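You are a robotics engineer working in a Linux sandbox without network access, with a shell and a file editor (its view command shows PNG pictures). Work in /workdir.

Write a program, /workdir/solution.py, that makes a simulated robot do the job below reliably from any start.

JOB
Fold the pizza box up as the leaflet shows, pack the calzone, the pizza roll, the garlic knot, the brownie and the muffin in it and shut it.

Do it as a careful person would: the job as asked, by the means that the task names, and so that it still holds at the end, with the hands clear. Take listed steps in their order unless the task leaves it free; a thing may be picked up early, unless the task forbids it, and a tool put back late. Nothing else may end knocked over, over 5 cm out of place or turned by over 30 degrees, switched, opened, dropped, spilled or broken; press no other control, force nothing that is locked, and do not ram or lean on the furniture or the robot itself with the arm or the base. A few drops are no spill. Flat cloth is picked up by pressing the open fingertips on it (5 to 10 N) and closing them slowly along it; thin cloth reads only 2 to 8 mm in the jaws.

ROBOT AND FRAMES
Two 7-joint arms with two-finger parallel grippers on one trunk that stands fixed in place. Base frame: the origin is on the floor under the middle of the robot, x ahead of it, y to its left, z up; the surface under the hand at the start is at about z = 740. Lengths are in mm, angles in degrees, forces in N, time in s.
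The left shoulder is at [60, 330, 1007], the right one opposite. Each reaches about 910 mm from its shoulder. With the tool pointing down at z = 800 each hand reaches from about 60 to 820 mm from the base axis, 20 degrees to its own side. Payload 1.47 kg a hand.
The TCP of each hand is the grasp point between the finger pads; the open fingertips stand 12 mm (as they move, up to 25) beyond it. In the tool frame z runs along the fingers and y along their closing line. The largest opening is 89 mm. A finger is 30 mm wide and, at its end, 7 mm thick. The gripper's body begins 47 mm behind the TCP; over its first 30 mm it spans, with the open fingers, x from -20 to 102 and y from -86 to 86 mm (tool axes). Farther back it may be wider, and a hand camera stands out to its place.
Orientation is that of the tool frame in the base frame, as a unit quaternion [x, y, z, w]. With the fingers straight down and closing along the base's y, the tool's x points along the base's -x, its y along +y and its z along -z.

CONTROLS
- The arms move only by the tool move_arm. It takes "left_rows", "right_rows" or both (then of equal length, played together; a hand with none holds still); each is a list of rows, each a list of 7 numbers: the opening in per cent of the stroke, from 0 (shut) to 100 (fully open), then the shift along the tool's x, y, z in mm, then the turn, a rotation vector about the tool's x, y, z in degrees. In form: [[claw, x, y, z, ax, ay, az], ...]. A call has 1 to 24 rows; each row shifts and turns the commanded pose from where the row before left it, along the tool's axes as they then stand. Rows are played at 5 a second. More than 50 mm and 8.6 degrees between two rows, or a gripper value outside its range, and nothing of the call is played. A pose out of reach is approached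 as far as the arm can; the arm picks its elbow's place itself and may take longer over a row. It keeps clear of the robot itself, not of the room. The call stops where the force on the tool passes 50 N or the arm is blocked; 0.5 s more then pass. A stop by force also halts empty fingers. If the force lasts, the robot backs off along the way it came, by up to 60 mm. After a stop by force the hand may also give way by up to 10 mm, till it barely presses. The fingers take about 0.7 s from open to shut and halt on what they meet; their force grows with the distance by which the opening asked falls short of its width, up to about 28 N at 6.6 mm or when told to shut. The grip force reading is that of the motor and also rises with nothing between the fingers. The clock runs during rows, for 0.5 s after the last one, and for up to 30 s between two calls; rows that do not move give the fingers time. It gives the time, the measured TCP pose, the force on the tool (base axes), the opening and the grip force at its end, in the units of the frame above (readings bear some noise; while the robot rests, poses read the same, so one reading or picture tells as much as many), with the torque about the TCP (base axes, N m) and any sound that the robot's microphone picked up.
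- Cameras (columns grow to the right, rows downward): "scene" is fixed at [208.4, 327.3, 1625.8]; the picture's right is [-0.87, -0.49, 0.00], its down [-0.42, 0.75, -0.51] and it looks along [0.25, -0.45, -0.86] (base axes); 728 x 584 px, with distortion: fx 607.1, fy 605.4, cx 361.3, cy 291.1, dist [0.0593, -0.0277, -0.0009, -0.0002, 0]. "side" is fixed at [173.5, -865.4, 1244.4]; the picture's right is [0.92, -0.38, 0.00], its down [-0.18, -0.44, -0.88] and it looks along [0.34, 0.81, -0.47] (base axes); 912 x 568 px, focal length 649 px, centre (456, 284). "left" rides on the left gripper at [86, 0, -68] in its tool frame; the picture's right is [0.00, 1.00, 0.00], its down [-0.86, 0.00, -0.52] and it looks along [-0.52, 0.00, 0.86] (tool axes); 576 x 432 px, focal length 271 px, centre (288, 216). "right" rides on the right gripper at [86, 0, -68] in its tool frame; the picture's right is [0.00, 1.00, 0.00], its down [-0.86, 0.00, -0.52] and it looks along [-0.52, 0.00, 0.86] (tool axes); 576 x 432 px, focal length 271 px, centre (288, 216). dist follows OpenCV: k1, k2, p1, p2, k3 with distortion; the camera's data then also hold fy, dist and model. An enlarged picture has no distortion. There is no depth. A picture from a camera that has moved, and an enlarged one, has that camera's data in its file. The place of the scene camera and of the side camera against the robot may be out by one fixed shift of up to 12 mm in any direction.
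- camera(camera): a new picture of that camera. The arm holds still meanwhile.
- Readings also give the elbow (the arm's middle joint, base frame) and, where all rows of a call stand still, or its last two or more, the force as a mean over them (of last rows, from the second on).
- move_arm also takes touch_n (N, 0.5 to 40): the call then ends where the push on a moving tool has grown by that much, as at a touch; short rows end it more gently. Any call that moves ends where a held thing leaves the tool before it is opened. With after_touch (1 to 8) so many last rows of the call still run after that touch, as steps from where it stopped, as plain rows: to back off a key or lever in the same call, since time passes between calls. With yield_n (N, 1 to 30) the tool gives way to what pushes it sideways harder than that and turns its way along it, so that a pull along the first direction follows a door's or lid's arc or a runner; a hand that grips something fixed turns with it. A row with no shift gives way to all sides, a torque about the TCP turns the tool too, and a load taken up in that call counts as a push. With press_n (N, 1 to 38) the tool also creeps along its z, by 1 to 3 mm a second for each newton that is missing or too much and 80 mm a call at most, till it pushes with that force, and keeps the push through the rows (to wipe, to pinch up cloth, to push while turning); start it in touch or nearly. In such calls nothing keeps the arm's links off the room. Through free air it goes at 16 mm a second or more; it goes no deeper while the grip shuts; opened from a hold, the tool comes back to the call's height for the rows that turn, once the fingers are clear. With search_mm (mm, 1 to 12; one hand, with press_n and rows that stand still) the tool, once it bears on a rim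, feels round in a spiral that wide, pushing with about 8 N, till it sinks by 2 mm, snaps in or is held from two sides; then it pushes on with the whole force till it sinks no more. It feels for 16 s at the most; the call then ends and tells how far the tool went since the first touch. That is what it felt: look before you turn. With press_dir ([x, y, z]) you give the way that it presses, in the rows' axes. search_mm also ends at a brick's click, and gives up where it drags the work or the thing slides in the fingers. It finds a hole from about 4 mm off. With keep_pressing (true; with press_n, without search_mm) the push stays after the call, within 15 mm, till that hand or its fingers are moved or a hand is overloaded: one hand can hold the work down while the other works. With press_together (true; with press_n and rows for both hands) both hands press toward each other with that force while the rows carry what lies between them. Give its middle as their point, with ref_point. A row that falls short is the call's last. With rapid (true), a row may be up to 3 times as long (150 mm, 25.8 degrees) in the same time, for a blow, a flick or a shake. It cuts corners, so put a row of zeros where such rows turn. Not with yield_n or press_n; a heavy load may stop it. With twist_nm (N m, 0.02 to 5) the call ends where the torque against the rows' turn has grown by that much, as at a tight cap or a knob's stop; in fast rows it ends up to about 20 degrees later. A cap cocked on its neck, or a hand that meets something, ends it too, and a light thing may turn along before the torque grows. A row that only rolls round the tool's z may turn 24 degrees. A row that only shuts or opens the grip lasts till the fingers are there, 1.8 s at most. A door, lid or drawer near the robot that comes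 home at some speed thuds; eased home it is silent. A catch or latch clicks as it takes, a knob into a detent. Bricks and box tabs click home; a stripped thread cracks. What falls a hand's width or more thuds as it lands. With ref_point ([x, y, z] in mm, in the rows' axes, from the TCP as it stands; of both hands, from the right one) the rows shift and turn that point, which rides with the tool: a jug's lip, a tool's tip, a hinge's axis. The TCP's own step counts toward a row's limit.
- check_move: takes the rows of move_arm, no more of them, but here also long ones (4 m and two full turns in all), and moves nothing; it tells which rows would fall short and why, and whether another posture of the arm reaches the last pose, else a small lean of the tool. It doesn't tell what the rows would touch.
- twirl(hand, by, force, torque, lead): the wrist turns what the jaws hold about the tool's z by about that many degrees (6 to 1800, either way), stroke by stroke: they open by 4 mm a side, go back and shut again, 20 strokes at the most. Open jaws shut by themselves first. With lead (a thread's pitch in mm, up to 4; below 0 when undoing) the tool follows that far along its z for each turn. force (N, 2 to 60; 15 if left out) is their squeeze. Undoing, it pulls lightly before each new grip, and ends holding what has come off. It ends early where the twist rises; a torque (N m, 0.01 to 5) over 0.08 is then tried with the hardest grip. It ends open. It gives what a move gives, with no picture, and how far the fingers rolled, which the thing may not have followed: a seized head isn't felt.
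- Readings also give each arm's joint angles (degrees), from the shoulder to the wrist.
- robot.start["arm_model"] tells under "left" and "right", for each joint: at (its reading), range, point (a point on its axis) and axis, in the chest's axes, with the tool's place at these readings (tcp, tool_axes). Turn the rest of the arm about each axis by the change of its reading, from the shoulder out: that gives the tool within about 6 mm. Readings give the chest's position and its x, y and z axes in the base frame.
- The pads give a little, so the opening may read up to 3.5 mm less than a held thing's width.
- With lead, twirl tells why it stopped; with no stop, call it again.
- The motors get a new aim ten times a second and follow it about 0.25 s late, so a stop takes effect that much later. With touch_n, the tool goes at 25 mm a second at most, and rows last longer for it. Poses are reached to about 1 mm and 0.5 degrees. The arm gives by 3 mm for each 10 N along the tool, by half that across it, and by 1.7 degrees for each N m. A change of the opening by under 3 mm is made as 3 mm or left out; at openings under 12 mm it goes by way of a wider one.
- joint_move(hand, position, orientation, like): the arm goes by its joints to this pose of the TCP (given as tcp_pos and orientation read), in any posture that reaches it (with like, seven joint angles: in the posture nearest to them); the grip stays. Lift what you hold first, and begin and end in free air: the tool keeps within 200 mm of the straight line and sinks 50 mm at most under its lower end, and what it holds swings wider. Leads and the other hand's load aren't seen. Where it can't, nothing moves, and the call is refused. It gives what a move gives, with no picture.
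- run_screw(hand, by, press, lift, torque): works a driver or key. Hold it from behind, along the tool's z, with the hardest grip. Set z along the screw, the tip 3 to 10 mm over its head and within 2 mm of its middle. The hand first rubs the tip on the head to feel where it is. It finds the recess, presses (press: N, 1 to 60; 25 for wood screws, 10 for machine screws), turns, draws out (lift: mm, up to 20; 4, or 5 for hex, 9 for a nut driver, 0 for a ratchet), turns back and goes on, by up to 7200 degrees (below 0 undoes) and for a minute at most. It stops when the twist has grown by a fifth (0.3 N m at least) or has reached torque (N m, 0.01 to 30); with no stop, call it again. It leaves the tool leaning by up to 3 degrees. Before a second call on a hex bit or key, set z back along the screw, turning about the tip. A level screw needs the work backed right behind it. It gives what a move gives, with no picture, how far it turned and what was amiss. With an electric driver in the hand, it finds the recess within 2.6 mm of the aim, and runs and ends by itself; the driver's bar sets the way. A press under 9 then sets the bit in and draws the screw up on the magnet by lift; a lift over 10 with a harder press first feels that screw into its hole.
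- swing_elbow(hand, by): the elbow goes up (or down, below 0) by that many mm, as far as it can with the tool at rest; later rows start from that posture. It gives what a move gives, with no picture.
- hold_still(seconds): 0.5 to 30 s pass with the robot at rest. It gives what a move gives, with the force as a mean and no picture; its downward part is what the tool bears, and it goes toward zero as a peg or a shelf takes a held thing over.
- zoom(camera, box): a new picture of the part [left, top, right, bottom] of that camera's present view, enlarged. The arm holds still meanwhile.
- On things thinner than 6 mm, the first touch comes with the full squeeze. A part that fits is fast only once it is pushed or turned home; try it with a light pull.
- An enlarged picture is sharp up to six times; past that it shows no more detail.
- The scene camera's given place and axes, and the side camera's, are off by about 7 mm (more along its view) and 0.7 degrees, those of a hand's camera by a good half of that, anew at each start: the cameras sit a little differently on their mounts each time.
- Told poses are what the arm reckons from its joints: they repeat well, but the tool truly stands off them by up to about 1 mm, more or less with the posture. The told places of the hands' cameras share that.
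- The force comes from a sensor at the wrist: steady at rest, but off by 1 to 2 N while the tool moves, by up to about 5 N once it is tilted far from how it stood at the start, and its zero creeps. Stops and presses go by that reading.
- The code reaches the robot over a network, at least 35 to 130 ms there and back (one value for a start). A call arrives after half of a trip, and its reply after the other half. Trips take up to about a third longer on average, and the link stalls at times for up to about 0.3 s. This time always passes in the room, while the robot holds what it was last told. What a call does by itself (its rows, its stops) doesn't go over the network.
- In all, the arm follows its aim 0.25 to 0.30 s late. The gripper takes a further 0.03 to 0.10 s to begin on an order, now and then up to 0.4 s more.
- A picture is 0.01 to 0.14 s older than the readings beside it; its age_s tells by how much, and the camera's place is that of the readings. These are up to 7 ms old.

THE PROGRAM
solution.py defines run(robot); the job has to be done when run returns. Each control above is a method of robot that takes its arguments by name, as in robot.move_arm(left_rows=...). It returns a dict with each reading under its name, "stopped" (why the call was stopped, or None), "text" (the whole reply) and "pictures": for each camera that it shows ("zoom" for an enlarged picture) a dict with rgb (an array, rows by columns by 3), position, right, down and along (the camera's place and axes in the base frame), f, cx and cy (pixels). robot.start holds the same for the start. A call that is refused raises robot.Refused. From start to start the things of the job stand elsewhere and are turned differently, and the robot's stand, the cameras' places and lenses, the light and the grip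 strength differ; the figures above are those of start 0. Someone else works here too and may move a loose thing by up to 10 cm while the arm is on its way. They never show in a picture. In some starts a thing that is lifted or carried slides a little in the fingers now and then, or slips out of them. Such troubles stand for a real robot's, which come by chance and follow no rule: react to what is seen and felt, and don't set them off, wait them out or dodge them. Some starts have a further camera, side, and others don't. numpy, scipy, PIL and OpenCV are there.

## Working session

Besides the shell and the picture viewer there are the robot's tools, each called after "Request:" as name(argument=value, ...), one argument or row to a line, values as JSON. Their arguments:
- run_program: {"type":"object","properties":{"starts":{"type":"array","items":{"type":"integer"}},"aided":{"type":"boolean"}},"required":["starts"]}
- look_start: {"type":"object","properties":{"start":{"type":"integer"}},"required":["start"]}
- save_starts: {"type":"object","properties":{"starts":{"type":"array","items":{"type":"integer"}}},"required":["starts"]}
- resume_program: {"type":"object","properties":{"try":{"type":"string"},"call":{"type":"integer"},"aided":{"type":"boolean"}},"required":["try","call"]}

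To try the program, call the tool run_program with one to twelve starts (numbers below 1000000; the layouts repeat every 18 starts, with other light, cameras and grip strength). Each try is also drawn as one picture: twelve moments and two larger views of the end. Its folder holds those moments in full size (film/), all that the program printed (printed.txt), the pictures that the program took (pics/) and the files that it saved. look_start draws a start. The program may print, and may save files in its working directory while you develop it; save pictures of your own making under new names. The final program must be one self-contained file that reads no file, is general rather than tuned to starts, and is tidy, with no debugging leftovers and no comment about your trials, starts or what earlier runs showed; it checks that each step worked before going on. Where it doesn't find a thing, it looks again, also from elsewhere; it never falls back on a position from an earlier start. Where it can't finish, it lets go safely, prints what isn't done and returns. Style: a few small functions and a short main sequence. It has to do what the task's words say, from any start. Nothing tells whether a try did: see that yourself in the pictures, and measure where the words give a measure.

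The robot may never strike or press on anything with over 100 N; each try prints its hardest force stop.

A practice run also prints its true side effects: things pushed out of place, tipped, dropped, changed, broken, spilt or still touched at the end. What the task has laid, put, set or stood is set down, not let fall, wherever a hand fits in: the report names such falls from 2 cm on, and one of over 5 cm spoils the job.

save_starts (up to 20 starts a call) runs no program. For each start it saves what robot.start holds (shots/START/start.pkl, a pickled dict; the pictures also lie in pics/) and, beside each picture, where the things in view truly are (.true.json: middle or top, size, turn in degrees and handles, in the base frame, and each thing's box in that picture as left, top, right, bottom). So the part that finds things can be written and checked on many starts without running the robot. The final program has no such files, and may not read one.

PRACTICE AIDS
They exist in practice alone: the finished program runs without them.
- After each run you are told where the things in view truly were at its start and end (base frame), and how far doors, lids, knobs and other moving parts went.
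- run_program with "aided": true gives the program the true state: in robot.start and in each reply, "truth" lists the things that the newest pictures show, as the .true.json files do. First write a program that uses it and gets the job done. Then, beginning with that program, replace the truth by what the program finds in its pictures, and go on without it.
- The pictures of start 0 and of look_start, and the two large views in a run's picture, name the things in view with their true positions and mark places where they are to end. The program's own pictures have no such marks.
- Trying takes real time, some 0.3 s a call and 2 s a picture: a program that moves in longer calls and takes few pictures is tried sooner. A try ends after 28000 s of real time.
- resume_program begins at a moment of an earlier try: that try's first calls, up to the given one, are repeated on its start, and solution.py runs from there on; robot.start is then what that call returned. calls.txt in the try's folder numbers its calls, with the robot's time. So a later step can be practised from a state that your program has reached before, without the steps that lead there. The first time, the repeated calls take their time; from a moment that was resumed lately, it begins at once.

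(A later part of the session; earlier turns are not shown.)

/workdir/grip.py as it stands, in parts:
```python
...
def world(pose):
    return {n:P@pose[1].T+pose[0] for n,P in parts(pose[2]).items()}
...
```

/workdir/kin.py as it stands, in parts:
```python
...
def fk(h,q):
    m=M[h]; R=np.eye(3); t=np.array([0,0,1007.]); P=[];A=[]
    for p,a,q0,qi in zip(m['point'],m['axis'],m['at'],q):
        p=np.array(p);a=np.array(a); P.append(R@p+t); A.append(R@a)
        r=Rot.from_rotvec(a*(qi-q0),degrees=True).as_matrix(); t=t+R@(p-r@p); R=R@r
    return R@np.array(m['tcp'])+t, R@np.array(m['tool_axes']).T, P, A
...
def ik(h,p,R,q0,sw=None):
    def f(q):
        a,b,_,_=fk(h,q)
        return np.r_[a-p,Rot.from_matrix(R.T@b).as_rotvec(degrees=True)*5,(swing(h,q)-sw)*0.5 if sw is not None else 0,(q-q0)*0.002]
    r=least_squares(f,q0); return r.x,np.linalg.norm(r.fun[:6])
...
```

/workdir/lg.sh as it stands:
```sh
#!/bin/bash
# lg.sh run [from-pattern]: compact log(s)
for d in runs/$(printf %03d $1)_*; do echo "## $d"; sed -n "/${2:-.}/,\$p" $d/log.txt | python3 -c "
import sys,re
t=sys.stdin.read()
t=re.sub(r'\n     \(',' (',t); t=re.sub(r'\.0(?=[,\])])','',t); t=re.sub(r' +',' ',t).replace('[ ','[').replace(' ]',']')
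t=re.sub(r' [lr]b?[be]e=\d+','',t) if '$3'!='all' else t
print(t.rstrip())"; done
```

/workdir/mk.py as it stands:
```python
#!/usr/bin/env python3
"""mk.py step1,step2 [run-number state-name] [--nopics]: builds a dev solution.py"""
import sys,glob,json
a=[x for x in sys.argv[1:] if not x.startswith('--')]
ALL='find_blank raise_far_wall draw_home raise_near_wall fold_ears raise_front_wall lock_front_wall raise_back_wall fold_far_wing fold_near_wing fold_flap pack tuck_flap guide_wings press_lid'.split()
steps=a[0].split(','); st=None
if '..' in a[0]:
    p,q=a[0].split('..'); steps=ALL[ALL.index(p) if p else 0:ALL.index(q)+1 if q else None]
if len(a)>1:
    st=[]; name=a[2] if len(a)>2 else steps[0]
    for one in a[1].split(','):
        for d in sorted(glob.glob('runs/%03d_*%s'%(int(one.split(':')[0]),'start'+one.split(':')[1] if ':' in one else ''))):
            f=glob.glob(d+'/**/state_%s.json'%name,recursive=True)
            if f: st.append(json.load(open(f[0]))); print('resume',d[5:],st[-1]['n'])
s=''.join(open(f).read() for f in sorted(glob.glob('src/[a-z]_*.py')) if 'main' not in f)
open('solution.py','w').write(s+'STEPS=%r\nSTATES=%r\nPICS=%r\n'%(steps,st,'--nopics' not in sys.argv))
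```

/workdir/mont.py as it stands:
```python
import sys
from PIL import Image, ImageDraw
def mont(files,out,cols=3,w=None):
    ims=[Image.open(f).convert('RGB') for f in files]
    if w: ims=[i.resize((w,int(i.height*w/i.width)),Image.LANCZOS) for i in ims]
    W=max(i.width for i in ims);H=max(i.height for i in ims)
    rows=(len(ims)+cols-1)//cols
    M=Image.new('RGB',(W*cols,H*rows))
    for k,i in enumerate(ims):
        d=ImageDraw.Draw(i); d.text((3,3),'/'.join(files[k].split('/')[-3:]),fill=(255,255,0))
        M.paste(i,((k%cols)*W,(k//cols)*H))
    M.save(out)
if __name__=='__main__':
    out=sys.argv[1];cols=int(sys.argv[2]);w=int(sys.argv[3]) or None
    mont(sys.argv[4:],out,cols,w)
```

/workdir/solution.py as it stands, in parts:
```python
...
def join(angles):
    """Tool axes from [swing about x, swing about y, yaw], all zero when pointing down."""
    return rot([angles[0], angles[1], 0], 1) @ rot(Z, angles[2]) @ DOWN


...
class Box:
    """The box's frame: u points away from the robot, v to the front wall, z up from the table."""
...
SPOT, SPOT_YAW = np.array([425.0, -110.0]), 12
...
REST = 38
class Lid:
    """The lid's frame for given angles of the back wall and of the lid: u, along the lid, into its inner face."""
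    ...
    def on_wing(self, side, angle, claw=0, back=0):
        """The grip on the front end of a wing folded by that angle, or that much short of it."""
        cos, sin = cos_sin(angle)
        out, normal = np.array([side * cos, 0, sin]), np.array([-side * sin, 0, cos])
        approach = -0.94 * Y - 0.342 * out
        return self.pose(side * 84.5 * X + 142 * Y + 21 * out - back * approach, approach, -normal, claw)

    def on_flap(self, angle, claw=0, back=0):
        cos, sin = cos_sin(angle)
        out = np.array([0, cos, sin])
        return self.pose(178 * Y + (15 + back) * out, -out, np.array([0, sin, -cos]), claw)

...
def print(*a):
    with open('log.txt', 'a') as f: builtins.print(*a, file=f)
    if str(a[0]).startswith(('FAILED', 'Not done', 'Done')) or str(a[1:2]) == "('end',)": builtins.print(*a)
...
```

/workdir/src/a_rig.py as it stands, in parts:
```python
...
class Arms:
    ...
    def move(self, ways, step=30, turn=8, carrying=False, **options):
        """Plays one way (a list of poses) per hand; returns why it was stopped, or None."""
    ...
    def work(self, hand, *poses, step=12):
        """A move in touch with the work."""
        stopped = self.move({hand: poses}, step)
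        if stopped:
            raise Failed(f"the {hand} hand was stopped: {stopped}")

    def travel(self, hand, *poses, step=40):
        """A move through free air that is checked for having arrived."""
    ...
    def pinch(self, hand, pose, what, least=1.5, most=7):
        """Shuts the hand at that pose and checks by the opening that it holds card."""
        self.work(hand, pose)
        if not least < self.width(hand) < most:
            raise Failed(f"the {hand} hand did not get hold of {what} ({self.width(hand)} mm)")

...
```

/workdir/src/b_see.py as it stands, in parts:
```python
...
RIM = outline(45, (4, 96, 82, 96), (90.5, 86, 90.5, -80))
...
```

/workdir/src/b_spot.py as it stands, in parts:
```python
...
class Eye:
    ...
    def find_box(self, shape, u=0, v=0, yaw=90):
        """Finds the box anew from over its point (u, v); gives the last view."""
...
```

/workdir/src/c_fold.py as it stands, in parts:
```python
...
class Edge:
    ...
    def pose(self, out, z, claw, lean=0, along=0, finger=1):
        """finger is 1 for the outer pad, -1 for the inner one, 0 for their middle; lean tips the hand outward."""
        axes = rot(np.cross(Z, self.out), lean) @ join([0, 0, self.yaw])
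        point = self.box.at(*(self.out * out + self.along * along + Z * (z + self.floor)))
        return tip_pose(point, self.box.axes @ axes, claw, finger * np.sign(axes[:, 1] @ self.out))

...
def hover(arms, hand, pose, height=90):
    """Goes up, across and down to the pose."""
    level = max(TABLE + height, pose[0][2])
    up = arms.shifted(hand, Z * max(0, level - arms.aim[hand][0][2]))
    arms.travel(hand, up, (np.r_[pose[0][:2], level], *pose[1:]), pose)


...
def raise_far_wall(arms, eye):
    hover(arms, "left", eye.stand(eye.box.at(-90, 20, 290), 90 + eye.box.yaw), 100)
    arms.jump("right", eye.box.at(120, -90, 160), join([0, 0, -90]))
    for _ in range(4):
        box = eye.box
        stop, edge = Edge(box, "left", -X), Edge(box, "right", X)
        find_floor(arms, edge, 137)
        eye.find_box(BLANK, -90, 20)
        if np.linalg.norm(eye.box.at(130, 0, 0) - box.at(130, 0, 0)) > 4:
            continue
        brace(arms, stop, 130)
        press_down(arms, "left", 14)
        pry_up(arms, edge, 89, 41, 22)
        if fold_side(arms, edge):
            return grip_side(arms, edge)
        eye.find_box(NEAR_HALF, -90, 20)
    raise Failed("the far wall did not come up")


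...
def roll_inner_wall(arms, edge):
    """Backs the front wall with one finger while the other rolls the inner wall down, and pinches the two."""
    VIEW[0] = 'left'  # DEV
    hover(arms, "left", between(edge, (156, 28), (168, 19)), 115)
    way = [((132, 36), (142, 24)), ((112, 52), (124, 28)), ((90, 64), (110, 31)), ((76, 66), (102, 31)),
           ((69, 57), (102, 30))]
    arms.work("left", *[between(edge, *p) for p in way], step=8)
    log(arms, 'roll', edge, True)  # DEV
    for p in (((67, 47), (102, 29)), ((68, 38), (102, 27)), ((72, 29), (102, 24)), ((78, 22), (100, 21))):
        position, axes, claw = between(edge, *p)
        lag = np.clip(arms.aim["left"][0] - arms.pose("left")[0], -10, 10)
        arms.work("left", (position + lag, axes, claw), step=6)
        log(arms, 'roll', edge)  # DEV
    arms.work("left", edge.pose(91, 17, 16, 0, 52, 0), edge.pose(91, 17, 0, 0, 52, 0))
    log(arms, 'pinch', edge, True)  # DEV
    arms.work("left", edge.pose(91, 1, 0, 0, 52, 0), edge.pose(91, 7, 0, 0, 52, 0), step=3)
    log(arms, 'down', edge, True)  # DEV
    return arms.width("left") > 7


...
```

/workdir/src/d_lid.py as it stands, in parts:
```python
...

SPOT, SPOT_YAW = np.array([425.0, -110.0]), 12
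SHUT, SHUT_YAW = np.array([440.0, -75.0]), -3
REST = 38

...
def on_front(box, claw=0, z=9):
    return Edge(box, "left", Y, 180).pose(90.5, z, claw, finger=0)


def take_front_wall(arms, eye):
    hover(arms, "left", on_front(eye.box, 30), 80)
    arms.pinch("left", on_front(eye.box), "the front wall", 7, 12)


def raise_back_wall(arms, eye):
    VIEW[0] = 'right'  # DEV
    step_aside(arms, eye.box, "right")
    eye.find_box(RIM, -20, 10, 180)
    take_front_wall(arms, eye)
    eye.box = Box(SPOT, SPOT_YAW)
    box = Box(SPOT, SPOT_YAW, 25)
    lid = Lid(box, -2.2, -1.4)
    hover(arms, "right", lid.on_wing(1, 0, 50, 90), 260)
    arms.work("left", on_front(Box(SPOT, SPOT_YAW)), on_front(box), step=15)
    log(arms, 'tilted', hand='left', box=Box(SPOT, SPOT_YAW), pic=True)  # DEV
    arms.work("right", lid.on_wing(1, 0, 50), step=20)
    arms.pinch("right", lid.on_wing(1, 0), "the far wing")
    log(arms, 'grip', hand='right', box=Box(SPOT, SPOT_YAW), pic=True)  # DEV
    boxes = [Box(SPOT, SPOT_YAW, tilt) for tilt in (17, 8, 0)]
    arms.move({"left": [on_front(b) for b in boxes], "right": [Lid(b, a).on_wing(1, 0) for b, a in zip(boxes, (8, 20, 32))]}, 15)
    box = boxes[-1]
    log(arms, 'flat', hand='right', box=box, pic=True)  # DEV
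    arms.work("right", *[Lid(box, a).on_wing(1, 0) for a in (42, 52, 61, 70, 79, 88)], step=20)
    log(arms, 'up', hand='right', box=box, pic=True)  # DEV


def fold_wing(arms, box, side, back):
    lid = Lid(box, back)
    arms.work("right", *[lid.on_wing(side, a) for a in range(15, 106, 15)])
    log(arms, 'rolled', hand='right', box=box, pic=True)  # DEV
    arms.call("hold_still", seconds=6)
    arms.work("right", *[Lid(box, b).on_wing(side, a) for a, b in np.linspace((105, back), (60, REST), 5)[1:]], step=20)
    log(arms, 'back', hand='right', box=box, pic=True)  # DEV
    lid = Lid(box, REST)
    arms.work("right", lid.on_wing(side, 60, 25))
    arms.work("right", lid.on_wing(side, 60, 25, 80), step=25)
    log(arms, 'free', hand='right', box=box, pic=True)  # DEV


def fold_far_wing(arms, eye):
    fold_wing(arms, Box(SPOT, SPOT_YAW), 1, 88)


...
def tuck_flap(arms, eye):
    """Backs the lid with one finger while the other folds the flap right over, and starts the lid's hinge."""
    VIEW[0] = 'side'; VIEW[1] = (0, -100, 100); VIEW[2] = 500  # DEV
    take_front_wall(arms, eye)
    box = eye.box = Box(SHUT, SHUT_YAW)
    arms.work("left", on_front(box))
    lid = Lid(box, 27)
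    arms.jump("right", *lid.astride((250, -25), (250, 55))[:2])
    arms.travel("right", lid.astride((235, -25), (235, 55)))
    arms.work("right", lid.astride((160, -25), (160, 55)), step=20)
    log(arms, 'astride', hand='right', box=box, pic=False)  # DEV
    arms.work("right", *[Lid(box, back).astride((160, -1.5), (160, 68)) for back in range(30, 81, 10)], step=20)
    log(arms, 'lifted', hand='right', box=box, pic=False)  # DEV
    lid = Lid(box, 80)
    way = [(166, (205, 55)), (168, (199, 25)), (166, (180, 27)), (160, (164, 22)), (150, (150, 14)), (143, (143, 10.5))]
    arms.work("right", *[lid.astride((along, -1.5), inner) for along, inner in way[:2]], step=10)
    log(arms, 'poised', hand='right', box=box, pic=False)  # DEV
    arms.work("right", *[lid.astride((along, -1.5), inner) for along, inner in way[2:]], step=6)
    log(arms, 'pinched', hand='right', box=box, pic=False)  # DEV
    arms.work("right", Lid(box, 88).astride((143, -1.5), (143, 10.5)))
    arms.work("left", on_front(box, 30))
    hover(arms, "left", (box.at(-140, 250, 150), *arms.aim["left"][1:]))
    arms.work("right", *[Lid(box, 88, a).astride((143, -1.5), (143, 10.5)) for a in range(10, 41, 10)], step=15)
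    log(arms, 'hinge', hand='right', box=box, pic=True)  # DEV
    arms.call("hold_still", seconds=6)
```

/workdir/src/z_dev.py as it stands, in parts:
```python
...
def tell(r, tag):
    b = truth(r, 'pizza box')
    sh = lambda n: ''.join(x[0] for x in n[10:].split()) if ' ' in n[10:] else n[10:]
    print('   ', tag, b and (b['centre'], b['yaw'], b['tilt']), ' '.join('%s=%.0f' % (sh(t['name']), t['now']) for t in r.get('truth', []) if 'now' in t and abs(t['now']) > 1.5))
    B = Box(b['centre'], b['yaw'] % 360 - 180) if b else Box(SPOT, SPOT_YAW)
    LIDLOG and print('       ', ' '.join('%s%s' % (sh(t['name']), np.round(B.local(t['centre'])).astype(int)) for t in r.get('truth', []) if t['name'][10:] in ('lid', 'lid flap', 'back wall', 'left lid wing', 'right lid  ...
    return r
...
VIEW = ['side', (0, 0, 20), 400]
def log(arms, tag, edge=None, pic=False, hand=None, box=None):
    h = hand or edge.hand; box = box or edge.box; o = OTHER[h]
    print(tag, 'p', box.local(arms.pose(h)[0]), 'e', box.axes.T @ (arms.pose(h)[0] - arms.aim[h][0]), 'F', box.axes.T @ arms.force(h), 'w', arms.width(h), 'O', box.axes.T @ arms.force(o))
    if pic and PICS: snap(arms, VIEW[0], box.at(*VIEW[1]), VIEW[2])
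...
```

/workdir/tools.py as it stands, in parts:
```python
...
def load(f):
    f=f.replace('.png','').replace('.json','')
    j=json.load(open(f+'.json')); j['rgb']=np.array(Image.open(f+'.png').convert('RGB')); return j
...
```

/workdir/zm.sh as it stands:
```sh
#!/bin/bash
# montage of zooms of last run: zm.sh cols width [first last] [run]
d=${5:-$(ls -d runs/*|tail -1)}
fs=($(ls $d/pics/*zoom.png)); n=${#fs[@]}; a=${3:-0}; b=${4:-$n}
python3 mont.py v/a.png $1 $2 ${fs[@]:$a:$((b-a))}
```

```bash
cd /workdir; cat > k3.py <<'E'
from kin import *
import grip
from solution import *
import builtins; print=builtins.print
np.set_printoptions(precision=0)
QR=np.array([-36,60,60,60,-19,100,-26.])
def show(tag,R,sw=40):
    qr,er=ik('right',*R[:2],QR,sw); P=fk('right',qr)[2]; W=np.concatenate(list(grip.world(R).values()))
    m=(W[:,1]>-420)&(W[:,2]<1020)
    return f"{tag} {round(np.linalg.norm(P[4]-P[1]))}{'!' if er>1 else ''} x{W[m,0].max() if m.any() else 0:.0f}"
for spot,yaw in ((SPOT,SPOT_YAW),((410,-90),5),((405,-95),3),((445,-105),16),((450,-110),18),((440,-110),20)):
  box=Box(spot,yaw,25); lid=Lid(box,-2.2,-1.4); o=[]
  for back in (70,0): o+=[show('wing%d'%back,lid.on_wing(1,0,50,back))]
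  box=Box(spot,yaw)
  for a in (32,88): o+=[show('lid%d'%a,Lid(box,a).on_wing(1,0))]
  o+=[show('rest',Lid(box,REST).on_wing(1,60,25,80)),'|',show('near',Lid(box,REST).on_wing(-1,0)),show('near68',Lid(box,68).on_wing(-1,0)),show('near68',Lid(box,68).on_wing(-1,15)),show('flap',Lid(box,REST).on_flap(0,80,70)),show('flap',Lid(box,15).on_flap(120))]
  print(spot,yaw,'; '.join(o))
E
python3 k3.py; python3 - <<'E'
import json,glob
for s in range(18):
    f=glob.glob('/workdir/shots/%d/pics/*scene*.true.json'%s)[0]; T=json.load(open(f)); T=T if isinstance(T,list) else T.get('things',T)
    print(s,[(t['name'][:9],t['centre'],t.get('size'),t['yaw']) for t in T if t['name'] in('bread board','leaflet','dishtowel') or not(t['name'].startswith('pizza') or t['name'] in('calzone','garlic knot','brownie','muffin'))])
E
```

```text
[ 425. -110.] 12 wing70 649! x771; wing0 643 x738; lid32 630 x739; lid88 570 x697; rest 584 x676; |; near 299 x387; near68 207 x443; near68 207 x439; flap 522 x506; flap 363 x586
(410, -90) 5 wing70 632 x705; wing0 579 x688; lid32 567 x689; lid88 546 x671; rest 526 x624; |; near 223 x407; near68 160 x399; near68 168 x397; flap 450 x454; flap 344 x542
(405, -95) 3 wing70 617 x684; wing0 564 x672; lid32 552 x673; lid88 536 x662; rest 512 x608; |; near 210 x391; near68 150 x386; near68 159 x385; flap 436 x437; flap 335 x528
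(445, -105) 16 wing70 649! x816; wing0 649! x776; lid32 649! x777; lid88 597 x721; rest 623 x715; |; near 339 x502; near68 241 x479; near68 239 x474; flap 562 x551; flap 389 x621
(450, -110) 18 wing70 649! x831; wing0 649! x790; lid32 649! x790; lid88 604 x728; rest 639 x729; |; near 360 x440; near68 257 x492; near68 253 x488; flap 582 x566; flap 396 x633
(440, -110) 20 wing70 649! x831; wing0 649! x787; lid32 649! x788; lid88 598 x719; rest 639 x728; |; near 367 x519; near68 259 x490; near68 254 x486; flap 587 x569; flap 390 x631
0 [('bread boa', [413.0, 169.0, 746.0], [135.0, 280.0, 12.0], -72.0)]
1 []
2 []Traceback (most recent call last):
  File "<stdin>", line 4, in <module>
KeyError: 'yaw'
```

```bash
cd /workdir; python3 - <<'E'
import json,glob
for s in range(18):
    seen={}
    for f in glob.glob('/workdir/shots/%d/pics/*.true.json'%s):
        T=json.load(open(f)); T=T if isinstance(T,list) else T.get('things',T)
        for t in T:
            if not(t['name'].startswith('pizza') or t['name'] in('calzone','garlic knot','brownie','muffin')): seen[t['name']]=t
    print(s,[(n[:9],[int(x) for x in t['centre']],t.get('yaw')) + ((t.get('size'),) if s==0 else ()) for n,t in sorted(seen.items())])
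E
```

```text
0 [('bread boa', [413, 169, 746], -72.0, [135.0, 280.0, 12.0])]
1 []
2 []
3 [('bread boa', [420, 173, 746], -82.0), ('dishtowel', [677, 156, 768], None)]
4 [('bread boa', [417, 160, 746], -89.0), ('dishtowel', [677, 156, 768], None)]
5 [('bread boa', [407, 173, 746], -83.0), ('dishtowel', [677, 156, 768], None)]
6 [('bread boa', [434, 156, 746], -93.0), ('dishtowel', [677, 156, 768], None)]
7 [('bread boa', [428, 177, 746], -87.0)]
8 [('bread boa', [431, 158, 746], -92.0)]
9 [('bread boa', [445, 162, 746], -85.0), ('dishtowel', [677, 156, 768], None)]
10 [('bread boa', [445, 155, 746], -90.0)]
11 [('bread boa', [410, 185, 746], -71.0)]
12 [('bread boa', [423, 165, 746], -85.0)]
13 [('bread boa', [434, 163, 746], -93.0), ('dishtowel', [677, 156, 768], None)]
14 []
15 [('bread boa', [406, 168, 746], -85.0), ('dishtowel', [677, 156, 768], None)]
16 [('bread boa', [420, 155, 746], -93.0), ('dishtowel', [677, 156, 768], None)]
17 [('bread boa', [435, 174, 746], -88.0), ('dishtowel', [677, 156, 768], None)]
```

View /workdir/start0/pics/000_side.png

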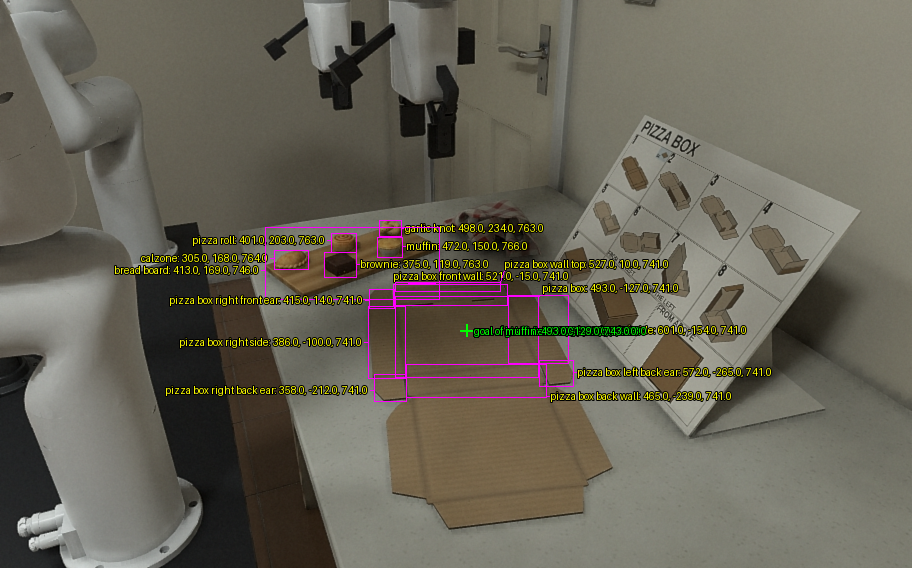

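```bash
cd /workdir; python3 - <<'E'
s=open('src/d_lid.py').read()
s=s.replace('''SPOT, SPOT_YAW = np.array([425.0, -110.0]), 12
SHUT, SHUT_YAW = np.array([440.0, -75.0]), -3
''','''FOR_FAR_WING, FOR_NEAR_WING, FOR_SHUTTING = Box((410, -95), 5), Box((445, -105), 16), Box((440, -75), -3)
''')
a=s.index('def raise_back_wall'); b=s.index('def fold_wing')
s=s[:a]+'''def raise_back_wall(arms, eye):
    """Tips the box up so that the right hand gets round the lid's far wing, and swings the lid upright by it."""
    VIEW[0] = 'right'  # DEV
    eye.find_box(RIM, -20, 10, 180)
    take_front_wall(arms, eye)
    box = eye.box = FOR_FAR_WING
    tipped = [Box(box.centre, box.yaw, tilt) for tilt in (25, 17, 8, 0)]
    lid = Lid(tipped[0], -2.2, -1.4)
    hover(arms, "right", lid.on_wing(1, 0, 50, 70), 220)
    arms.work("left", on_front(box), on_front(tipped[0]), step=15)
    log(arms, 'tilted', hand='left', box=box, pic=True)  # DEV
    arms.work("right", lid.on_wing(1, 0, 50), step=20)
    arms.pinch("right", lid.on_wing(1, 0), "the far wing")
    log(arms, 'grip', hand='right', box=box, pic=True)  # DEV
    arms.move({"left": [on_front(b) for b in tipped[1:]],
               "right": [Lid(b, a).on_wing(1, 0) for b, a in zip(tipped[1:], (8, 20, 32))]}, 15)
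    log(arms, 'flat', hand='right', box=box, pic=True)  # DEV
    arms.work("right", *[Lid(box, a).on_wing(1, 0) for a in (42, 52, 61, 70, 79, 88)], step=20)
    log(arms, 'up', hand='right', box=box, pic=True)  # DEV


'''+s[b:]
s=s.replace('fold_wing(arms, Box(SPOT, SPOT_YAW), 1, 88)','fold_wing(arms, eye.box, 1, 88)')
s=s.replace('''    box = Box(SPOT, SPOT_YAW)
    lid = Lid(box, REST)
    arms.travel("right", lid.on_wing(-1, 0, 80, 90))
''','''    box = eye.box = FOR_NEAR_WING
    lid = Lid(box, REST)
    arms.move({"left": [on_front(box)], "right": [lid.on_wing(-1, 0, 80, 90)]})
    arms.travel("right", lid.on_wing(-1, 0, 80, 90))
''')
s=s.replace('''    box = Box(SPOT, SPOT_YAW)
    lid = Lid(box, REST)
    arms.travel("right", lid.on_flap''','''    box = eye.box
    lid = Lid(box, REST)
    arms.travel("right", lid.on_flap''')
s=s.replace('Box(SHUT, SHUT_YAW)','FOR_SHUTTING')
open('src/d_lid.py','w').write(s)
s=open('src/f_shut.py').read().replace('Box(SHUT, SHUT_YAW)','eye.box'); open('src/f_shut.py','w').write(s)
s=open('src/z_dev.py').read().replace('Box(SPOT, SPOT_YAW)','FOR_FAR_WING'); open('src/z_dev.py','w').write(s)
s=open('src/c_fold.py').read()
s=s.replace("(((67, 47), (102, 29)), ((68, 38), (102, 27)), ((72, 29), (102, 24)), ((78, 22), (100, 21)))","(((67, 47), (102, 29)), ((66, 38), (102, 27)), ((67, 29), (102, 23)), ((71, 21), (101, 18)))")
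s=s.replace("edge.pose(91, 17, 16, 0, 52, 0), edge.pose(91, 17, 0, 0, 52, 0))","edge.pose(89, 13, 22, 0, 52, 0), edge.pose(91, 13, 0, 0, 52, 0))")
open('src/c_fold.py','w').write(s)
E
./mk.py raise_back_wall..fold_flap 62
```

```text
resume 062_start22 148
```

Request:
resume_program(
  try="062_start22",
  call=148,
  aided=true,
)

```text
start 22: the program ran to its end; ended at 339 s after 53 calls; force stops 0; side effects: pizza box front is still touched; pizza box inner is still touched; picture: runs/063_start22/film.png
truly, at the start (base frame, mm): pizza box middle [351.0, -175.0, 741.0], turned -179.0 degrees; calzone middle [315.0, 192.0, 764.0], turned -89.0 degrees; pizza box inside top [351.0, -176.0, 743.0], turned -179.0 degrees; pizza roll middle [417.0, 196.0, 763.0], turned -89.0 degrees; garlic knot middle [519.0, 197.0, 763.0], turned -89.0 degrees; brownie middle [367.0, 123.0, 763.0], turned -89.0 degrees; muffin middle [469.0, 125.0, 766.0], turned -89.0 degrees; pizza box left front ear middle [459.0, -54.0, 741.0], turned to -0.0 degrees (shut 90.0, open 0.0); pizza box left side middle [462.0, -172.0, 741.0], turned to 0.0 degrees (shut 90.0, open 0.0); pizza box front wall middle [349.0, -59.0, 741.0], turned to -0.0 degrees (shut 90.0, open 0.0); pizza box wall top middle [348.0, -34.0, 741.0], turned to 0.0 degrees (shut 90.0, open 0.0); pizza box inner wall middle [348.0, -9.0, 741.0], turned to 0.0 degrees (shut 90.0, open 0.0); pizza box right front ear middle [238.0, -59.0, 741.0], turned to -0.0 degrees (shut 90.0, open 0.0); bread board middle [417.0, 160.0, 746.0], turned -89.0 degrees; pizza box left back ear middle [464.0, -287.0, 741.0], turned to 0.0 degrees (shut 90.0, open 0.0); pizza box right side middle [240.0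, -177.0, 741.0], turned to 0.0 degrees (shut 90.0, open 0.0)
truly, at the end (base frame, mm): pizza box middle [446.0, -106.0, 742.0], turned -164.0 degrees; calzone middle [315.0, 192.0, 764.0], turned -89.0 degrees; pizza box inside top [446.0, -107.0, 743.0], turned -164.0 degrees; pizza roll middle [417.0, 196.0, 763.0], turned -89.0 degrees; garlic knot middle [519.0, 197.0, 763.0], turned -89.0 degrees; brownie middle [367.0, 123.0, 763.0], turned -89.0 degrees; muffin middle [469.0, 125.0, 766.0], turned -89.0 degrees; pizza box inner wall middle [422.0, -21.0, 764.0], turned to 94.4 degrees (shut 90.0, open 0.0); pizza box front wall middle [420.0, -15.0, 763.0], turned to 89.8 degrees (shut 90.0, open 0.0); pizza box wall top middle [421.0, -19.0, 785.0], turned to 86.3 degrees (shut 90.0, open 0.0); pizza box lid flap middle [525.0, -385.0, 859.0], turned to 65.0 degrees (shut 90.0, open 0.0); pizza box right side middle [360.0, -130.0, 763.0], turned to 88.8 degrees (shut 90.0, open 0.0); pizza box left side middle [532.0, -81.0, 763.0], turned to 88.8 degrees (shut 90.0, open 0.0); pizza box lid middle [504.0, -310.0, 799.0], turned to 7.0 degrees (shut 90.0, open 0.0); pizza box left lid wing middle [592.0, -281.0, 813.0], turned to 60.6 degrees (shut 90.0, open 0.0); pizza box right lid wing middle [414.0, -332.0, 813.0], turned to 59.9 degrees (shut 90.0, open 0.0)
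truly, parts that move: pizza box left front ear turns from 90 (shut) to 0 (open) degrees: -0 at the start, -0 to 94.4 on the way, 89.6 at the end; pizza box left side turns from 90 (shut) to 0 (open) degrees: 0 at the start, 0 to 89.1 on the way, 88.8 at the end; pizza box front wall turns from 90 (shut) to 0 (open) degrees: -0 at the start, -0 to 90.7 on the way, 89.8 at the end; pizza box wall top turns from 90 (shut) to 0 (open) degrees: 0 at the start, 0 to 89 on the way, 86.3 at the end; pizza box inner wall turns from 90 (shut) to 0 (open) degrees: 0 at the start, 0 to 122.8 on the way, 94.4 at the end; pizza box right front ear turns from 90 (shut) to 0 (open) degrees: -0 at the start, -0 to 94.4 on the way, 89.6 at the end; pizza box left back ear turns from 90 (shut) to 0 (open) degrees: 0 at the start, 0 to 80.7 on the way, 80.7 at the end; pizza box right side turns from 90 (shut) to 0 (open) degrees: 0 at the start, 0 to 89.1 on the way, 88.8 at the end
== end call 201 t 338.5
```

```bash
cd /workdir; ./lg.sh 63 | cut -c1-220; ./zm.sh 5 320
```

```text
## runs/063_start22
state 148 [430.6183214438985, -159.7641974585754, -4.869130237225696]
== raise_back_wall call 148 t 252.4
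 find [428.4 -163.7 -5.2] share 0.67 ('err', array([-1.6, -2.7, -0.2]))
tilted p [-0.2 104.5 31.2] e [-0.2 -0.6 -1.2] F [0.4 -0.4 -0.4] w 9.2 O [-0.5 0.1 0.1] ([410, -86, 780], -175, 24) iw=93 fw=89 wt=87 rfe=90 lfe=90 rs=89 ls=89
grip p [114.2 -269.4 157.5] e [0.3 -0.6 -0.8] F [-0.7 0.7 0.1] w 2.9 O [0.2 -0.9 -0.3] ([410, -87, 781], -175, 24) iw=93 fw=89 wt=87 rfe=90 lfe=90 rs=89 ls=89
flat p [113.9 -271.9 111.1] e [0.1 -1.5 -0.6] F [0.2 -2. 0.3] w 2.9 O [-0.7 2.8 1.6] ([410, -95, 744], -175, 1) iw=94 fw=91 wt=87 rfe=90 lfe=90 rs=89 ls=89
up p [114.1 -103.1 209.2] e [0.3 -1.9 -0.1] F [0.8 -2.4 0.3] w 3.6 O [-0.7 2.2 0.9] ([411, -95, 742], -175, 0) iw=94 fw=90 wt=87 rfe=90 lfe=90 rs=89 ls=89
 after ([411, -95, 742], -175, 0) iw=94 fw=90 wt=87 rfe=90 lfe=90 rs=89 ls=89 lid=14
== fold_far_wing call 163 t 274.4
rolled p [77. -73.7 210.3] e [0.1 -0.8 0.] F [2.2 -2.2 0.5] w 3.1 O [-1.9 1.8 1.3] ([410, -96, 742], -175, 0) iw=94 fw=90 wt=87 lfe=90 rfe=90 llw=105 lid=11 ls=89 rs=89
back p [98.8 -242.2 149.7] e [-0.4 -0. 0.2] F [0.5 0.6 0.6] w 3.1 O [-0.5 -0.5 0.4] ([410, -96, 742], -175, 0) iw=94 fw=90 wt=86 lfe=90 rfe=90 llw=61 lid=8 ls=89 rs=89
free p [112. -286.7 214.4] e [-0.9 0.6 -0.6] F [-0.1 -0.1 0.3] w 22.1 O [0.3 -0.3 0.2] ([410, -96, 742], -175, 0) iw=94 fw=90 wt=86 lfe=90 rfe=90 ls=89 rs=89 llw=61
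 after ([411, -96, 742], -175, 0) iw=94 fw=90 wt=86 lfe=90 rfe=90 ls=89 rs=89 llw=61
== fold_near_wing call 172 t 292.1
before p [-142.9 -319.4 177.2] e [-0.4 0.4 -0.7] F [0.1 0.3 0.3] w 71.2 O [-0.1 -0.2 0.3] ([446, -106, 742], -164, 0) iw=94 fw=90 wt=86 lfe=90 rfe=90 ls=89 rs=89
grip p [-114.1 -258.3 128.9] e [-0.3 -0.4 -0.6] F [-0.1 -0.4 0.3] w 3.1 O [0.1 0.3 0.3] ([446, -106, 742], -164, 0) iw=94 fw=90 wt=86 lfe=90 rfe=90 ls=89 rs=89
rolled p [-77.1 -145.4 204.7] e [-0.2 0.2 -0.2] F [-0.6 -1.2 -0.3] w 3.1 O [0.5 0.5 2.3] ([445, -106, 742], -164, 0) iw=94 fw=90 wt=86 rfe=90 lfe=90 rlw=104 lid=7 rs=89
back p [-98.9 -241.5 149.4] e [0.3 0.7 -0.1] F [0.4 0.5 -0.2] w 2.9 O [-0.1 -0.5 0.9] ([446, -106, 741], -164, 0) iw=94 fw=90 wt=86 rfe=90 lfe=90 rlw=60 lid=5 rs=89
free p [-112.3 -287.4 214.] e [0.7 -0.2 -1.] F [0. -0.3 0.3] w 22.1 O [-1. 0.4 2.8] ([446, -106, 742], -164, 0) iw=94 fw=90 wt=86 rfe=90 lfe=90 rs=89 ls=89 rlw=60
 after ([446, -106, 742], -164, 0) iw=94 fw=90 wt=86 rfe=90 lfe=90 rs=89 ls=89 rlw=60
== fold_flap call 188 t 319.3
before p [-0.1 -349.9 200.7] e [-0.1 -0.6 -0.3] F [-0.1 -0.1 0.3] w 71.2 O [-0.4 0.2 2.] ([446, -106, 742], -164, 0) iw=94 fw=90 wt=86 rfe=90 lfe=90 rs=89 ls=89
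grip p [0. -299.6 161.4] e [0. -0.4 -0.4] F [-0. -0.1 0.3] w 3.1 O [-0.2 -0.5 1.3] ([446, -106, 742], -164, 0) iw=94 fw=90 wt=86 rfe=90 lfe=90 lid=6 rs=89 ls=89
bent p [0.2 -280.2 86.9] e [0.2 -0.6 0.3] F [0.5 -2. 1.7] w 3.1 O [-0.3 1.6 3.1] ([446, -105, 741], -164, 0) iw=94 fw=90 wt=86 lf=118 rfe=90 lfe=90 lid=6 rlw=60 llw=61
free p [0.2 -243.6 223.6] e [0.2 -0.2 -0.2] F [0.4 -0.6 0.4] w 26.8 O [0.2 -0.6 1.2] ([446, -106, 742], -164, 0) iw=94 fw=90 wt=86 rfe=90 lfe=90 lf=65 rs=89 ls=89 lid=7
 after ([446, -106, 742], -164, 0) iw=94 fw=90 wt=86 rfe=90 lfe=90 lf=65 rs=89 ls=89 lid=7
== end call 201 t 338.5
```

```bash
cd /workdir; ./mk.py pack..press_lid 63 end
```

```text
resume 063_start22 201
```

Request:
resume_program(
  try="063_start22",
  call=201,
  aided=true,
)

```text
start 22: the program ran to its end; ended at 815 s after 291 calls; force stops 0; side effects: brownie broken; picture: runs/064_start22/film.png
truly, at the start (base frame, mm): pizza box middle [351.0, -175.0, 741.0], turned -179.0 degrees; calzone middle [315.0, 192.0, 764.0], turned -89.0 degrees; pizza box inside top [351.0, -176.0, 743.0], turned -179.0 degrees; pizza roll middle [417.0, 196.0, 763.0], turned -89.0 degrees; garlic knot middle [519.0, 197.0, 763.0], turned -89.0 degrees; brownie middle [367.0, 123.0, 763.0], turned -89.0 degrees; muffin middle [469.0, 125.0, 766.0], turned -89.0 degrees; pizza box left front ear middle [459.0, -54.0, 741.0], turned to -0.0 degrees (shut 90.0, open 0.0); pizza box left side middle [462.0, -172.0, 741.0], turned to 0.0 degrees (shut 90.0, open 0.0); pizza box front wall middle [349.0, -59.0, 741.0], turned to -0.0 degrees (shut 90.0, open 0.0); pizza box wall top middle [348.0, -34.0, 741.0], turned to 0.0 degrees (shut 90.0, open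 0.0); pizza box inner wall middle [348.0, -9.0, 741.0], turned to 0.0 degrees (shut 90.0, open 0.0); pizza box right front ear middle [238.0, -59.0, 741.0], turned to -0.0 degrees (shut 90.0, open 0.0); bread board middle [417.0, 160.0, 746.0], turned -89.0 degrees; pizza box left back ear middle [464.0, -287.0, 741.0], turned to 0.0 degrees (shut 90.0, open 0.0); pizza box right side middle [240.0, -177.0, 741.0], turned to 0.0 degrees (shut 90.0, open 0.0)
truly, at the end (base frame, mm): pizza box middle [446.0, -106.0, 741.0], turned -164.0 degrees; calzone middle [444.0, -110.0, 755.0], turned -74.0 degrees; pizza box inside top [446.0, -107.0, 743.0], turned -164.0 degrees; pizza roll middle [403.0, -164.0, 754.0], turned -73.0 degrees; garlic knot middle [504.0, -136.0, 754.0], turned -104.0 degrees; brownie middle [390.0, -85.0, 754.0], turned -74.0 degrees; muffin middle [469.0, 124.0, 766.0], turned -94.0 degrees; pizza box lid flap middle [526.0, -385.0, 857.0], turned to 65.4 degrees (shut 90.0, open 0.0); pizza box wall top middle [420.0, -18.0, 785.0], turned to 83.5 degrees (shut 90.0, open 0.0); pizza box lid middle [504.0, -310.0, 799.0], turned to 6.1 degrees (shut 90.0, open 0.0); pizza box right side middle [360.0, -130.0, 763.0], turned to 88.8 degrees (shut 90.0, open 0.0); pizza box right lid wing middle [414.0, -332.0, 813.0], turned to 59.9 degrees (shut 90.0, open 0.0); pizza box left lid wing middle [592.0, -281.0, 813.0], turned to 60.4 degrees (shut 90.0, open 0.0); pizza box inner wall middle [421.0, -22.0, 764.0], turned to 95.5 degrees (shut 90.0, open 0.0); pizza box front wall middle [420.0, -15.0, 763.0], turned to 89.3 degrees (shut 90.0, open 0.0); pizza box right back ear middle [409.0, -214.0, 763.0], turned to 81.2 degrees (shut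 90.0, open 0.0)
truly, parts that move: pizza box left front ear turns from 90 (shut) to 0 (open) degrees: -0 at the start, -0 to 90 on the way, 89.5 at the end; pizza box left side turns from 90 (shut) to 0 (open) degrees: 0 at the start, 0 to 89.1 on the way, 88.7 at the end; pizza box front wall turns from 90 (shut) to 0 (open) degrees: -0 at the start, -0 to 90.6 on the way, 89.3 at the end; pizza box wall top turns from 90 (shut) to 0 (open) degrees: 0 at the start, 0 to 88.2 on the way, 83.5 at the end; pizza box inner wall turns from 90 (shut) to 0 (open) degrees: 0 at the start, 0 to 95.5 on the way, 95.5 at the end; pizza box right front ear turns from 90 (shut) to 0 (open) degrees: -0 at the start, -0 to -0 on the way, -0 at the end; pizza box left back ear turns from 90 (shut) to 0 (open) degrees: 0 at the start, 0 to 80.8 on the way, 80.8 at the end; pizza box right side turns from 90 (shut) to 0 (open) degrees: 0 at the start, 0 to 89.1 on the way, 88.8 at the end
FAILED pack the left hand does not reach [ 386. -115.  927.]
```

```bash
cd /workdir; ./lg.sh 64 | cut -c1-220; ./zm.sh 5 320
```

```text
## runs/064_start22
state 201 [445, -105, 16]
== pack call 201 t 338.0
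 find [445.7 -108.9 15.6] share 0.64 ('err', array([0.7, -3.9, -0.4]))
 foods 204 zone 0.65 [69. -366.] 9 | roll 0.43 [-71. -260.] | knot -- | wnie -- | ffin --
 foods 206 zone 0.86 [3. 0.] -1 | roll 0.77 [2. 0.] | knot 0.79 [0. -1.] | wnie 0.82 [0. 2.] -1 | ffin 0.76 [-1. 1.]
 foods 208 zone 0.80 [2. -2.] -1 | roll -- | knot -- | wnie 0.79 [-1. 1.] -1 | ffin --
 floor 35.39999999999998 [0.3 0. 1.4]
 gap 27.0 27.6 1.2
 gap 25.5 27.6 3.2
STOPPED stopped in row 5 (left hand): the held thing left the tool; the commanded pose is now the measured one
 carried calzone stopped in row 5 (left hand): the held thing left the tool; the commanded pose is now the measured one 25.6 0.0 [0. 0. -0.2]
 find [445.4 -109. 15.8] share 0.64 ('err', array([0.4, -4. , -0.2]))
 foods 220 zone 0.64 [47. -291.] 9 | roll 0.53 [-72. -258.] | knot -- | wnie -- | ffin --
 foods 222 zone 0.87 [3. 0.] -1 | roll 0.78 [2. 0.] | knot 0.77 [-1. -1.] | wnie 0.82 [0. 2.] -1 | ffin 0.77 [-1. 1.]
 foods 224 zone 0.82 [2. -2.] -1 | roll -- | knot -- | wnie 0.79 [-1. 1.] -1 | ffin --
 floor 35.700000000000045 [-0.2 0.4 2.]
 gap 27.0 27.6 1.5
 gap 25.5 27.6 3.6
 carried calzone None 27.6 3.6 [0.2 -0.3 0.]
 foods 237 zone 0.48 [47. 250.] 9 | roll 0.50 [9. 2.] | knot -- | wnie -- | ffin 0.81 [-2. 0.]
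 floor 32.39999999999998 [-0.3 0.6 1.5]
 gap 43.0 43.6 0.3
 gap 41.5 42.0 0.9
 gap 40.0 40.8 1.8
 gap 38.5 36.4 13.0
STOPPED stopped in row 2 (left hand): the held thing left the tool; the commanded pose is now the measured one
 carried pizza roll stopped in row 2 (left hand): the held thing left the tool; the commanded pose is now the measured one 40.0 4.0 [0.4 -0.7 0.2]
 find [445.7 -109.1 15.6] share 0.65 ('err', array([-0.3, -3.1, -0.4]))
 foods 254 zone 0.88 [-0. -2.] -1 | roll 0.49 [-72. -263.] | knot -- | wnie -- | ffin --
 foods 256 zone 0.45 [49. 249.] -6 | roll 0.78 [2. 0.] | knot 0.75 [-1. -1.] | wnie 0.82 [0. 2.] -1 | ffin 0.77 [-1. 1.]
 foods 258 zone 0.48 [47. 250.] 9 | roll 0.52 [9. 2.] | knot -- | wnie -- | ffin 0.81 [-2. 0.]
 floor 33.0 [0.1 0.4 2.2]
 gap 43.0 43.2 0.2
 gap 41.5 42.0 1.1
 gap 40.0 40.8 1.3
 gap 38.5 36.4 12.7
STOPPED stopped in row 2 (left hand): the held thing left the tool; the commanded pose is now the measured one
 carried pizza roll stopped in row 2 (left hand): the held thing left the tool; the commanded pose is now the measured one 39.6 2.1 [-0.1 0. -0.1]
 find [445.6 -109. 15.8] share 0.65 ('err', array([-0.4, -3. , -0.2]))
 foods 275 zone 0.89 [-0. -2.] -1 | roll 0.45 [-51. -320.] | knot -- | wnie -- | ffin --
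 foods 277 zone 0.45 [49. 249.] -6 | roll 0.80 [1. 0.] | knot 0.75 [-2. -1.] | wnie 0.82 [0. 2.] -1 | ffin 0.76 [-1. 1.]
 foods 279 zone 0.46 [47. 250.] 9 | roll 0.52 [9. 1.] | knot -- | wnie -- | ffin 0.81 [-2. 0.]
 floor 32.799999999999955 [0.9 0.2 1.6]
 gap 43.0 43.6 0.3
 gap 41.5 42.0 0.9
 gap 40.0 40.8 1.4
STOPPED stopped in row 1 (left hand): the held thing left the tool; the commanded pose is now the measured one
 gap 38.5 41.2 3.5
 carried pizza roll None 39.1 2.3 [0.4 -0.4 0.2]
 foods 297 zone 0.45 [1. 220.] -16 | roll -- | knot 0.66 [-1. 0.] | wnie 0.48 [269. 46.] 44 | ffin 0.64 [-1. 1.]
 floor 33.10000000000002 [-0.2 -0.1 0.8]
 gap 41.0 42.0 0.5
 gap 39.5 42.0 5.2
 carried garlic knot None 42.0 5.2 [-0.1 -0.6 0.]
 foods 310 zone 0.69 [1. 280.] 19 | roll -- | knot -- | wnie 0.66 [-1. 0.] -1 | ffin --
 floor 33.60000000000002 [0.4 -0.1 0.7]
 gap 39.0 40.0 1.2
 gap 37.5 34.4 11.7
STOPPED stopped in row 2 (left hand): the held thing left the tool; the commanded pose is now the measured one
 carried brownie stopped in row 2 (left hand): the held thing left the tool; the commanded pose is now the measured one 39.1 4.7 [0.1 -0.6 0.]
 find [445.6 -108.9 15.7] share 0.65 ('err', array([-0.4, -2.9, -0.3]))
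 foods 324 zone 0.88 [-0. -2.] -1 | roll 0.54 [5. 2.] | knot 0.77 [-0. -1.] | wnie -- | ffin 0.41 [-94. -254.]
 foods 326 zone 0.46 [49. 248.] -6 | roll -- | knot -- | wnie 0.83 [0. 1.] -1 | ffin 0.77 [-1. 0.]
 foods 328 zone 0.72 [3. 281.] 19 | roll -- | knot -- | wnie 0.66 [-2. -1.] -1 | ffin --
 floor 33.799999999999955 [0.4 -0.6 0.5]
 gap 39.0 39.6 1.3
 gap 37.5 37.9 0.9
 gap 36.0 36.8 1.1
 gap 34.5 35.2 1.7
 gap 33.0 32.4 15.6
STOPPED stopped in row 2 (left hand): the held thing left the tool; the commanded pose is now the measured one
 carried brownie stopped in row 2 (left hand): the held thing left the tool; the commanded pose is now the measured one 32.4 0.0 [0.4 -0.6 0.]
 find [445.8 -109.3 15.8] share 0.62 ('err', array([-0.2, -3.3, -0.2]))
 foods 346 zone 0.88 [-0. -2.] -1 | roll 0.59 [6. 1.] | knot 0.78 [-0. -0.] | wnie -- | ffin --
 foods 348 zone 0.44 [48. 251.] 4 | roll -- | knot -- | wnie 0.76 [1. 2.] 0 | ffin 0.77 [-1. 1.]
 foods 350 zone 0.72 [3. 281.] 19 | roll -- | knot 0.40 [-45. 261.] | wnie 0.60 [-1. 1.] 0 | ffin --
 floor 33.799999999999955 [0.1 -0.7 0.9]
 gap 39.0 39.1 0.1
 gap 37.5 37.2 0.4
 gap 36.0 36.4 0.2
 gap 34.5 35.2 0.4
 gap 33.0 33.6 1.0
 gap 31.5 30.4 15.6
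STOPPED stopped in row 2 (left hand): the held thing left the tool; the commanded pose is now the measured one
 carried brownie stopped in row 2 (left hand): the held thing left the tool; the commanded pose is now the measured one 32.9 2.8 [-0.2 -0.5 -0.3]
 find [445.8 -108.9 15.7] share 0.65 ('err', array([-0.2, -2.9, -0.3]))
 foods 371 zone 0.89 [1. -2.] -1 | roll 0.58 [6. 1.] | knot 0.76 [-0. 0.] | wnie -- | ffin --
 foods 373 zone 0.49 [49. 249.] -6 | roll -- | knot -- | wnie 0.76 [0. 1.] 0 | ffin 0.76 [-1. 1.]
 foods 375 zone 0.71 [1. 280.] 19 | roll -- | knot 0.40 [-47. 263.] | wnie 0.58 [-1. 2.] 0 | ffin --
 floor 33.799999999999955 [-0.1 -0.6 1.7]
 gap 39.0 39.1 0.4
 gap 37.5 37.9 0.5
 gap 36.0 36.0 0.6
 gap 34.5 34.8 0.8
 gap 33.0 33.6 1.4
STOPPED stopped in row 1 (left hand): the held thing left the tool; the commanded pose is now the measured one
STOPPED stopped in row 1 (left hand): the held thing left the tool; the commanded pose is now the measured one
 gap 31.5 32.4 1.6
 gap 30.0 29.5 10.6
STOPPED stopped in row 3 (left hand): the held thing left the tool; the commanded pose is now the measured one
 carried brownie stopped in row 3 (left hand): the held thing left the tool; the commanded pose is now the measured one 29.5 0.1 [0.2 -0.4 0.5]
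 find [445.7 -108.8 15.7] share 0.65 ('err', array([-0.3, -2.8, -0.3]))
 foods 399 zone 0.89 [-0. -2.] -1 | roll 0.59 [6. 1.] | knot 0.77 [-0. -1.] | wnie -- | ffin 0.45 [-99. -227.]
 find [445.5 -108.9 15.7] share 0.61 ('err', array([-0.5, -2.9, -0.3]))
 foods 401 zone 0.88 [-0. -2.] -1 | roll 0.56 [6. 1.] | knot 0.74 [-0. 0.] | wnie -- | ffin 0.45 [-95. -251.]
 foods 403 zone 0.44 [49. 249.] -6 | roll -- | knot -- | wnie 0.70 [0. 4.] 0 | ffin 0.75 [-1. 1.]
 foods 405 zone 0.71 [3. 284.] 19 | roll -- | knot 0.41 [-46. 257.] | wnie 0.54 [-1. 3.] 0 | ffin --
 floor 33.89999999999998 [0.6 0.1 1.5]
 gap 39.0 38.9 0.3
 gap 37.5 37.9 0.1
 gap 36.0 36.0 0.2
 gap 34.5 34.8 0.3
 gap 33.0 33.6 1.1
 gap 31.5 31.9 0.8
 gap 30.0 31.2 1.6
 gap 28.5 29.5 2.4
 carried brownie None 29.5 2.8 [-0.1 -0.2 0.]
 foods 429 zone 0.44 [52. 242.] 4 | roll -- | knot -- | wnie -- | ffin 0.83 [0. -1.]
 floor 32.60000000000002 [-0.8 0. 2.]
 gap 44.0 44.4 0.1
 gap 42.5 42.8 0.9
 gap 41.0 42.0 2.0
 gap 39.5 39.1 16.1
STOPPED stopped in row 2 (left hand): the held thing left the tool; the commanded pose is now the measured one
 carried muffin stopped in row 2 (left hand): the held thing left the tool; the commanded pose is now the measured one 41.2 2.7 [-0.4 -0.1 0.1]
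 find [445.6 -109.1 15.6] share 0.61 ('err', array([-0.4, -3.1, -0.4]))
 foods 446 zone 0.88 [-0. -2.] -1 | roll 0.54 [6. 2.] | knot 0.77 [-1. -0.] | wnie 0.78 [1. -3.] -1 | ffin --
 foods 448 zone 0.46 [50. 248.] -6 | roll -- | knot -- | wnie 0.54 [225. 303.] -16 | ffin 0.77 [-1. 1.]
 foods 450 zone -- | roll -- | knot -- | wnie -- | ffin 0.81 [-1. -1.]
 floor 32.60000000000002 [-0.4 0.2 1.7]
 gap 44.0 43.9 0.1
STOPPED stopped in row 1 (left hand): the held thing left the tool; the commanded pose is now the measured one
 gap 42.5 42.8 0.2
 gap 41.0 41.5 1.3
 gap 39.5 38.4 16.0
STOPPED stopped in row 2 (left hand): the held thing left the tool; the commanded pose is now the measured one
 carried muffin stopped in row 2 (left hand): the held thing left the tool; the commanded pose is now the measured one 40.8 5.0 [0. -0.1 0.1]
 find [445.4 -109.1 15.8] share 0.62 ('err', array([-0.6, -3.1, -0.2]))
 foods 469 zone 0.87 [-1. -2.] -1 | roll 0.57 [5. 2.] | knot 0.71 [-1. -0.] | wnie 0.78 [0. -3.] -1 | ffin --
 foods 471 zone 0.44 [49. 248.] -11 | roll -- | knot -- | wnie 0.53 [225. 303.] -11 | ffin 0.76 [-1. 1.]
 foods 473 zone 0.41 [48. 250.] 29 | roll -- | knot -- | wnie -- | ffin 0.80 [0. 0.]
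 floor 32.700000000000045 [-0.5 -0.4 1.4]
 gap 44.0 43.9 0.1
STOPPED stopped in row 1 (left hand): the held thing left the tool; the commanded pose is now the measured one
 gap 42.5 42.8 0.6
 gap 41.0 41.2 1.5
 gap 39.5 40.0 3.0
STOPPED stopped in row 3 (left hand): the held thing left the tool; the commanded pose is now the measured one
 carried muffin stopped in row 3 (left hand): the held thing left the tool; the commanded pose is now the measured one 40.0 0.1 [-0.3 -0.6 0.1]
SHORT left [7. 20.8 0.3] 2.9390277269765326 [175.4, -46.7, -93.5, 109.4, -74.8, 86.7, 118.9]
SHORT left [7.8 20.5 0.4] 3.037061815479031 [175.4, -49.4, -92, 109, -76.8, 89.1, 119.3]
SHORT left [7.9 20.7 0.4] 3.037061815479031 [175.5, -49.3, -92, 109, -76.8, 89.1, 119.3]
FAILED pack the left hand does not reach [386. -115. 927.]
 after ([446, -106, 741], -164, 0) lf=65 wt=84 lid=6 rs=89 rlw=60 llw=60 iw=96 fw=89ls: cannot access 'runs/064_start22/pics/*zoom.png': No such file or directory
Traceback (most recent call last):
  File "/workdir/mont.py", line 15, in <module>
    mont(sys.argv[4:],out,cols,w)
    ~~~~^^^^^^^^^^^^^^^^^^^^^^^^^
  File "/workdir/mont.py", line 6, in mont
    W=max(i.width for i in ims);H=max(i.height for i in ims)
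ValueError: max() iterable argument is empty
```

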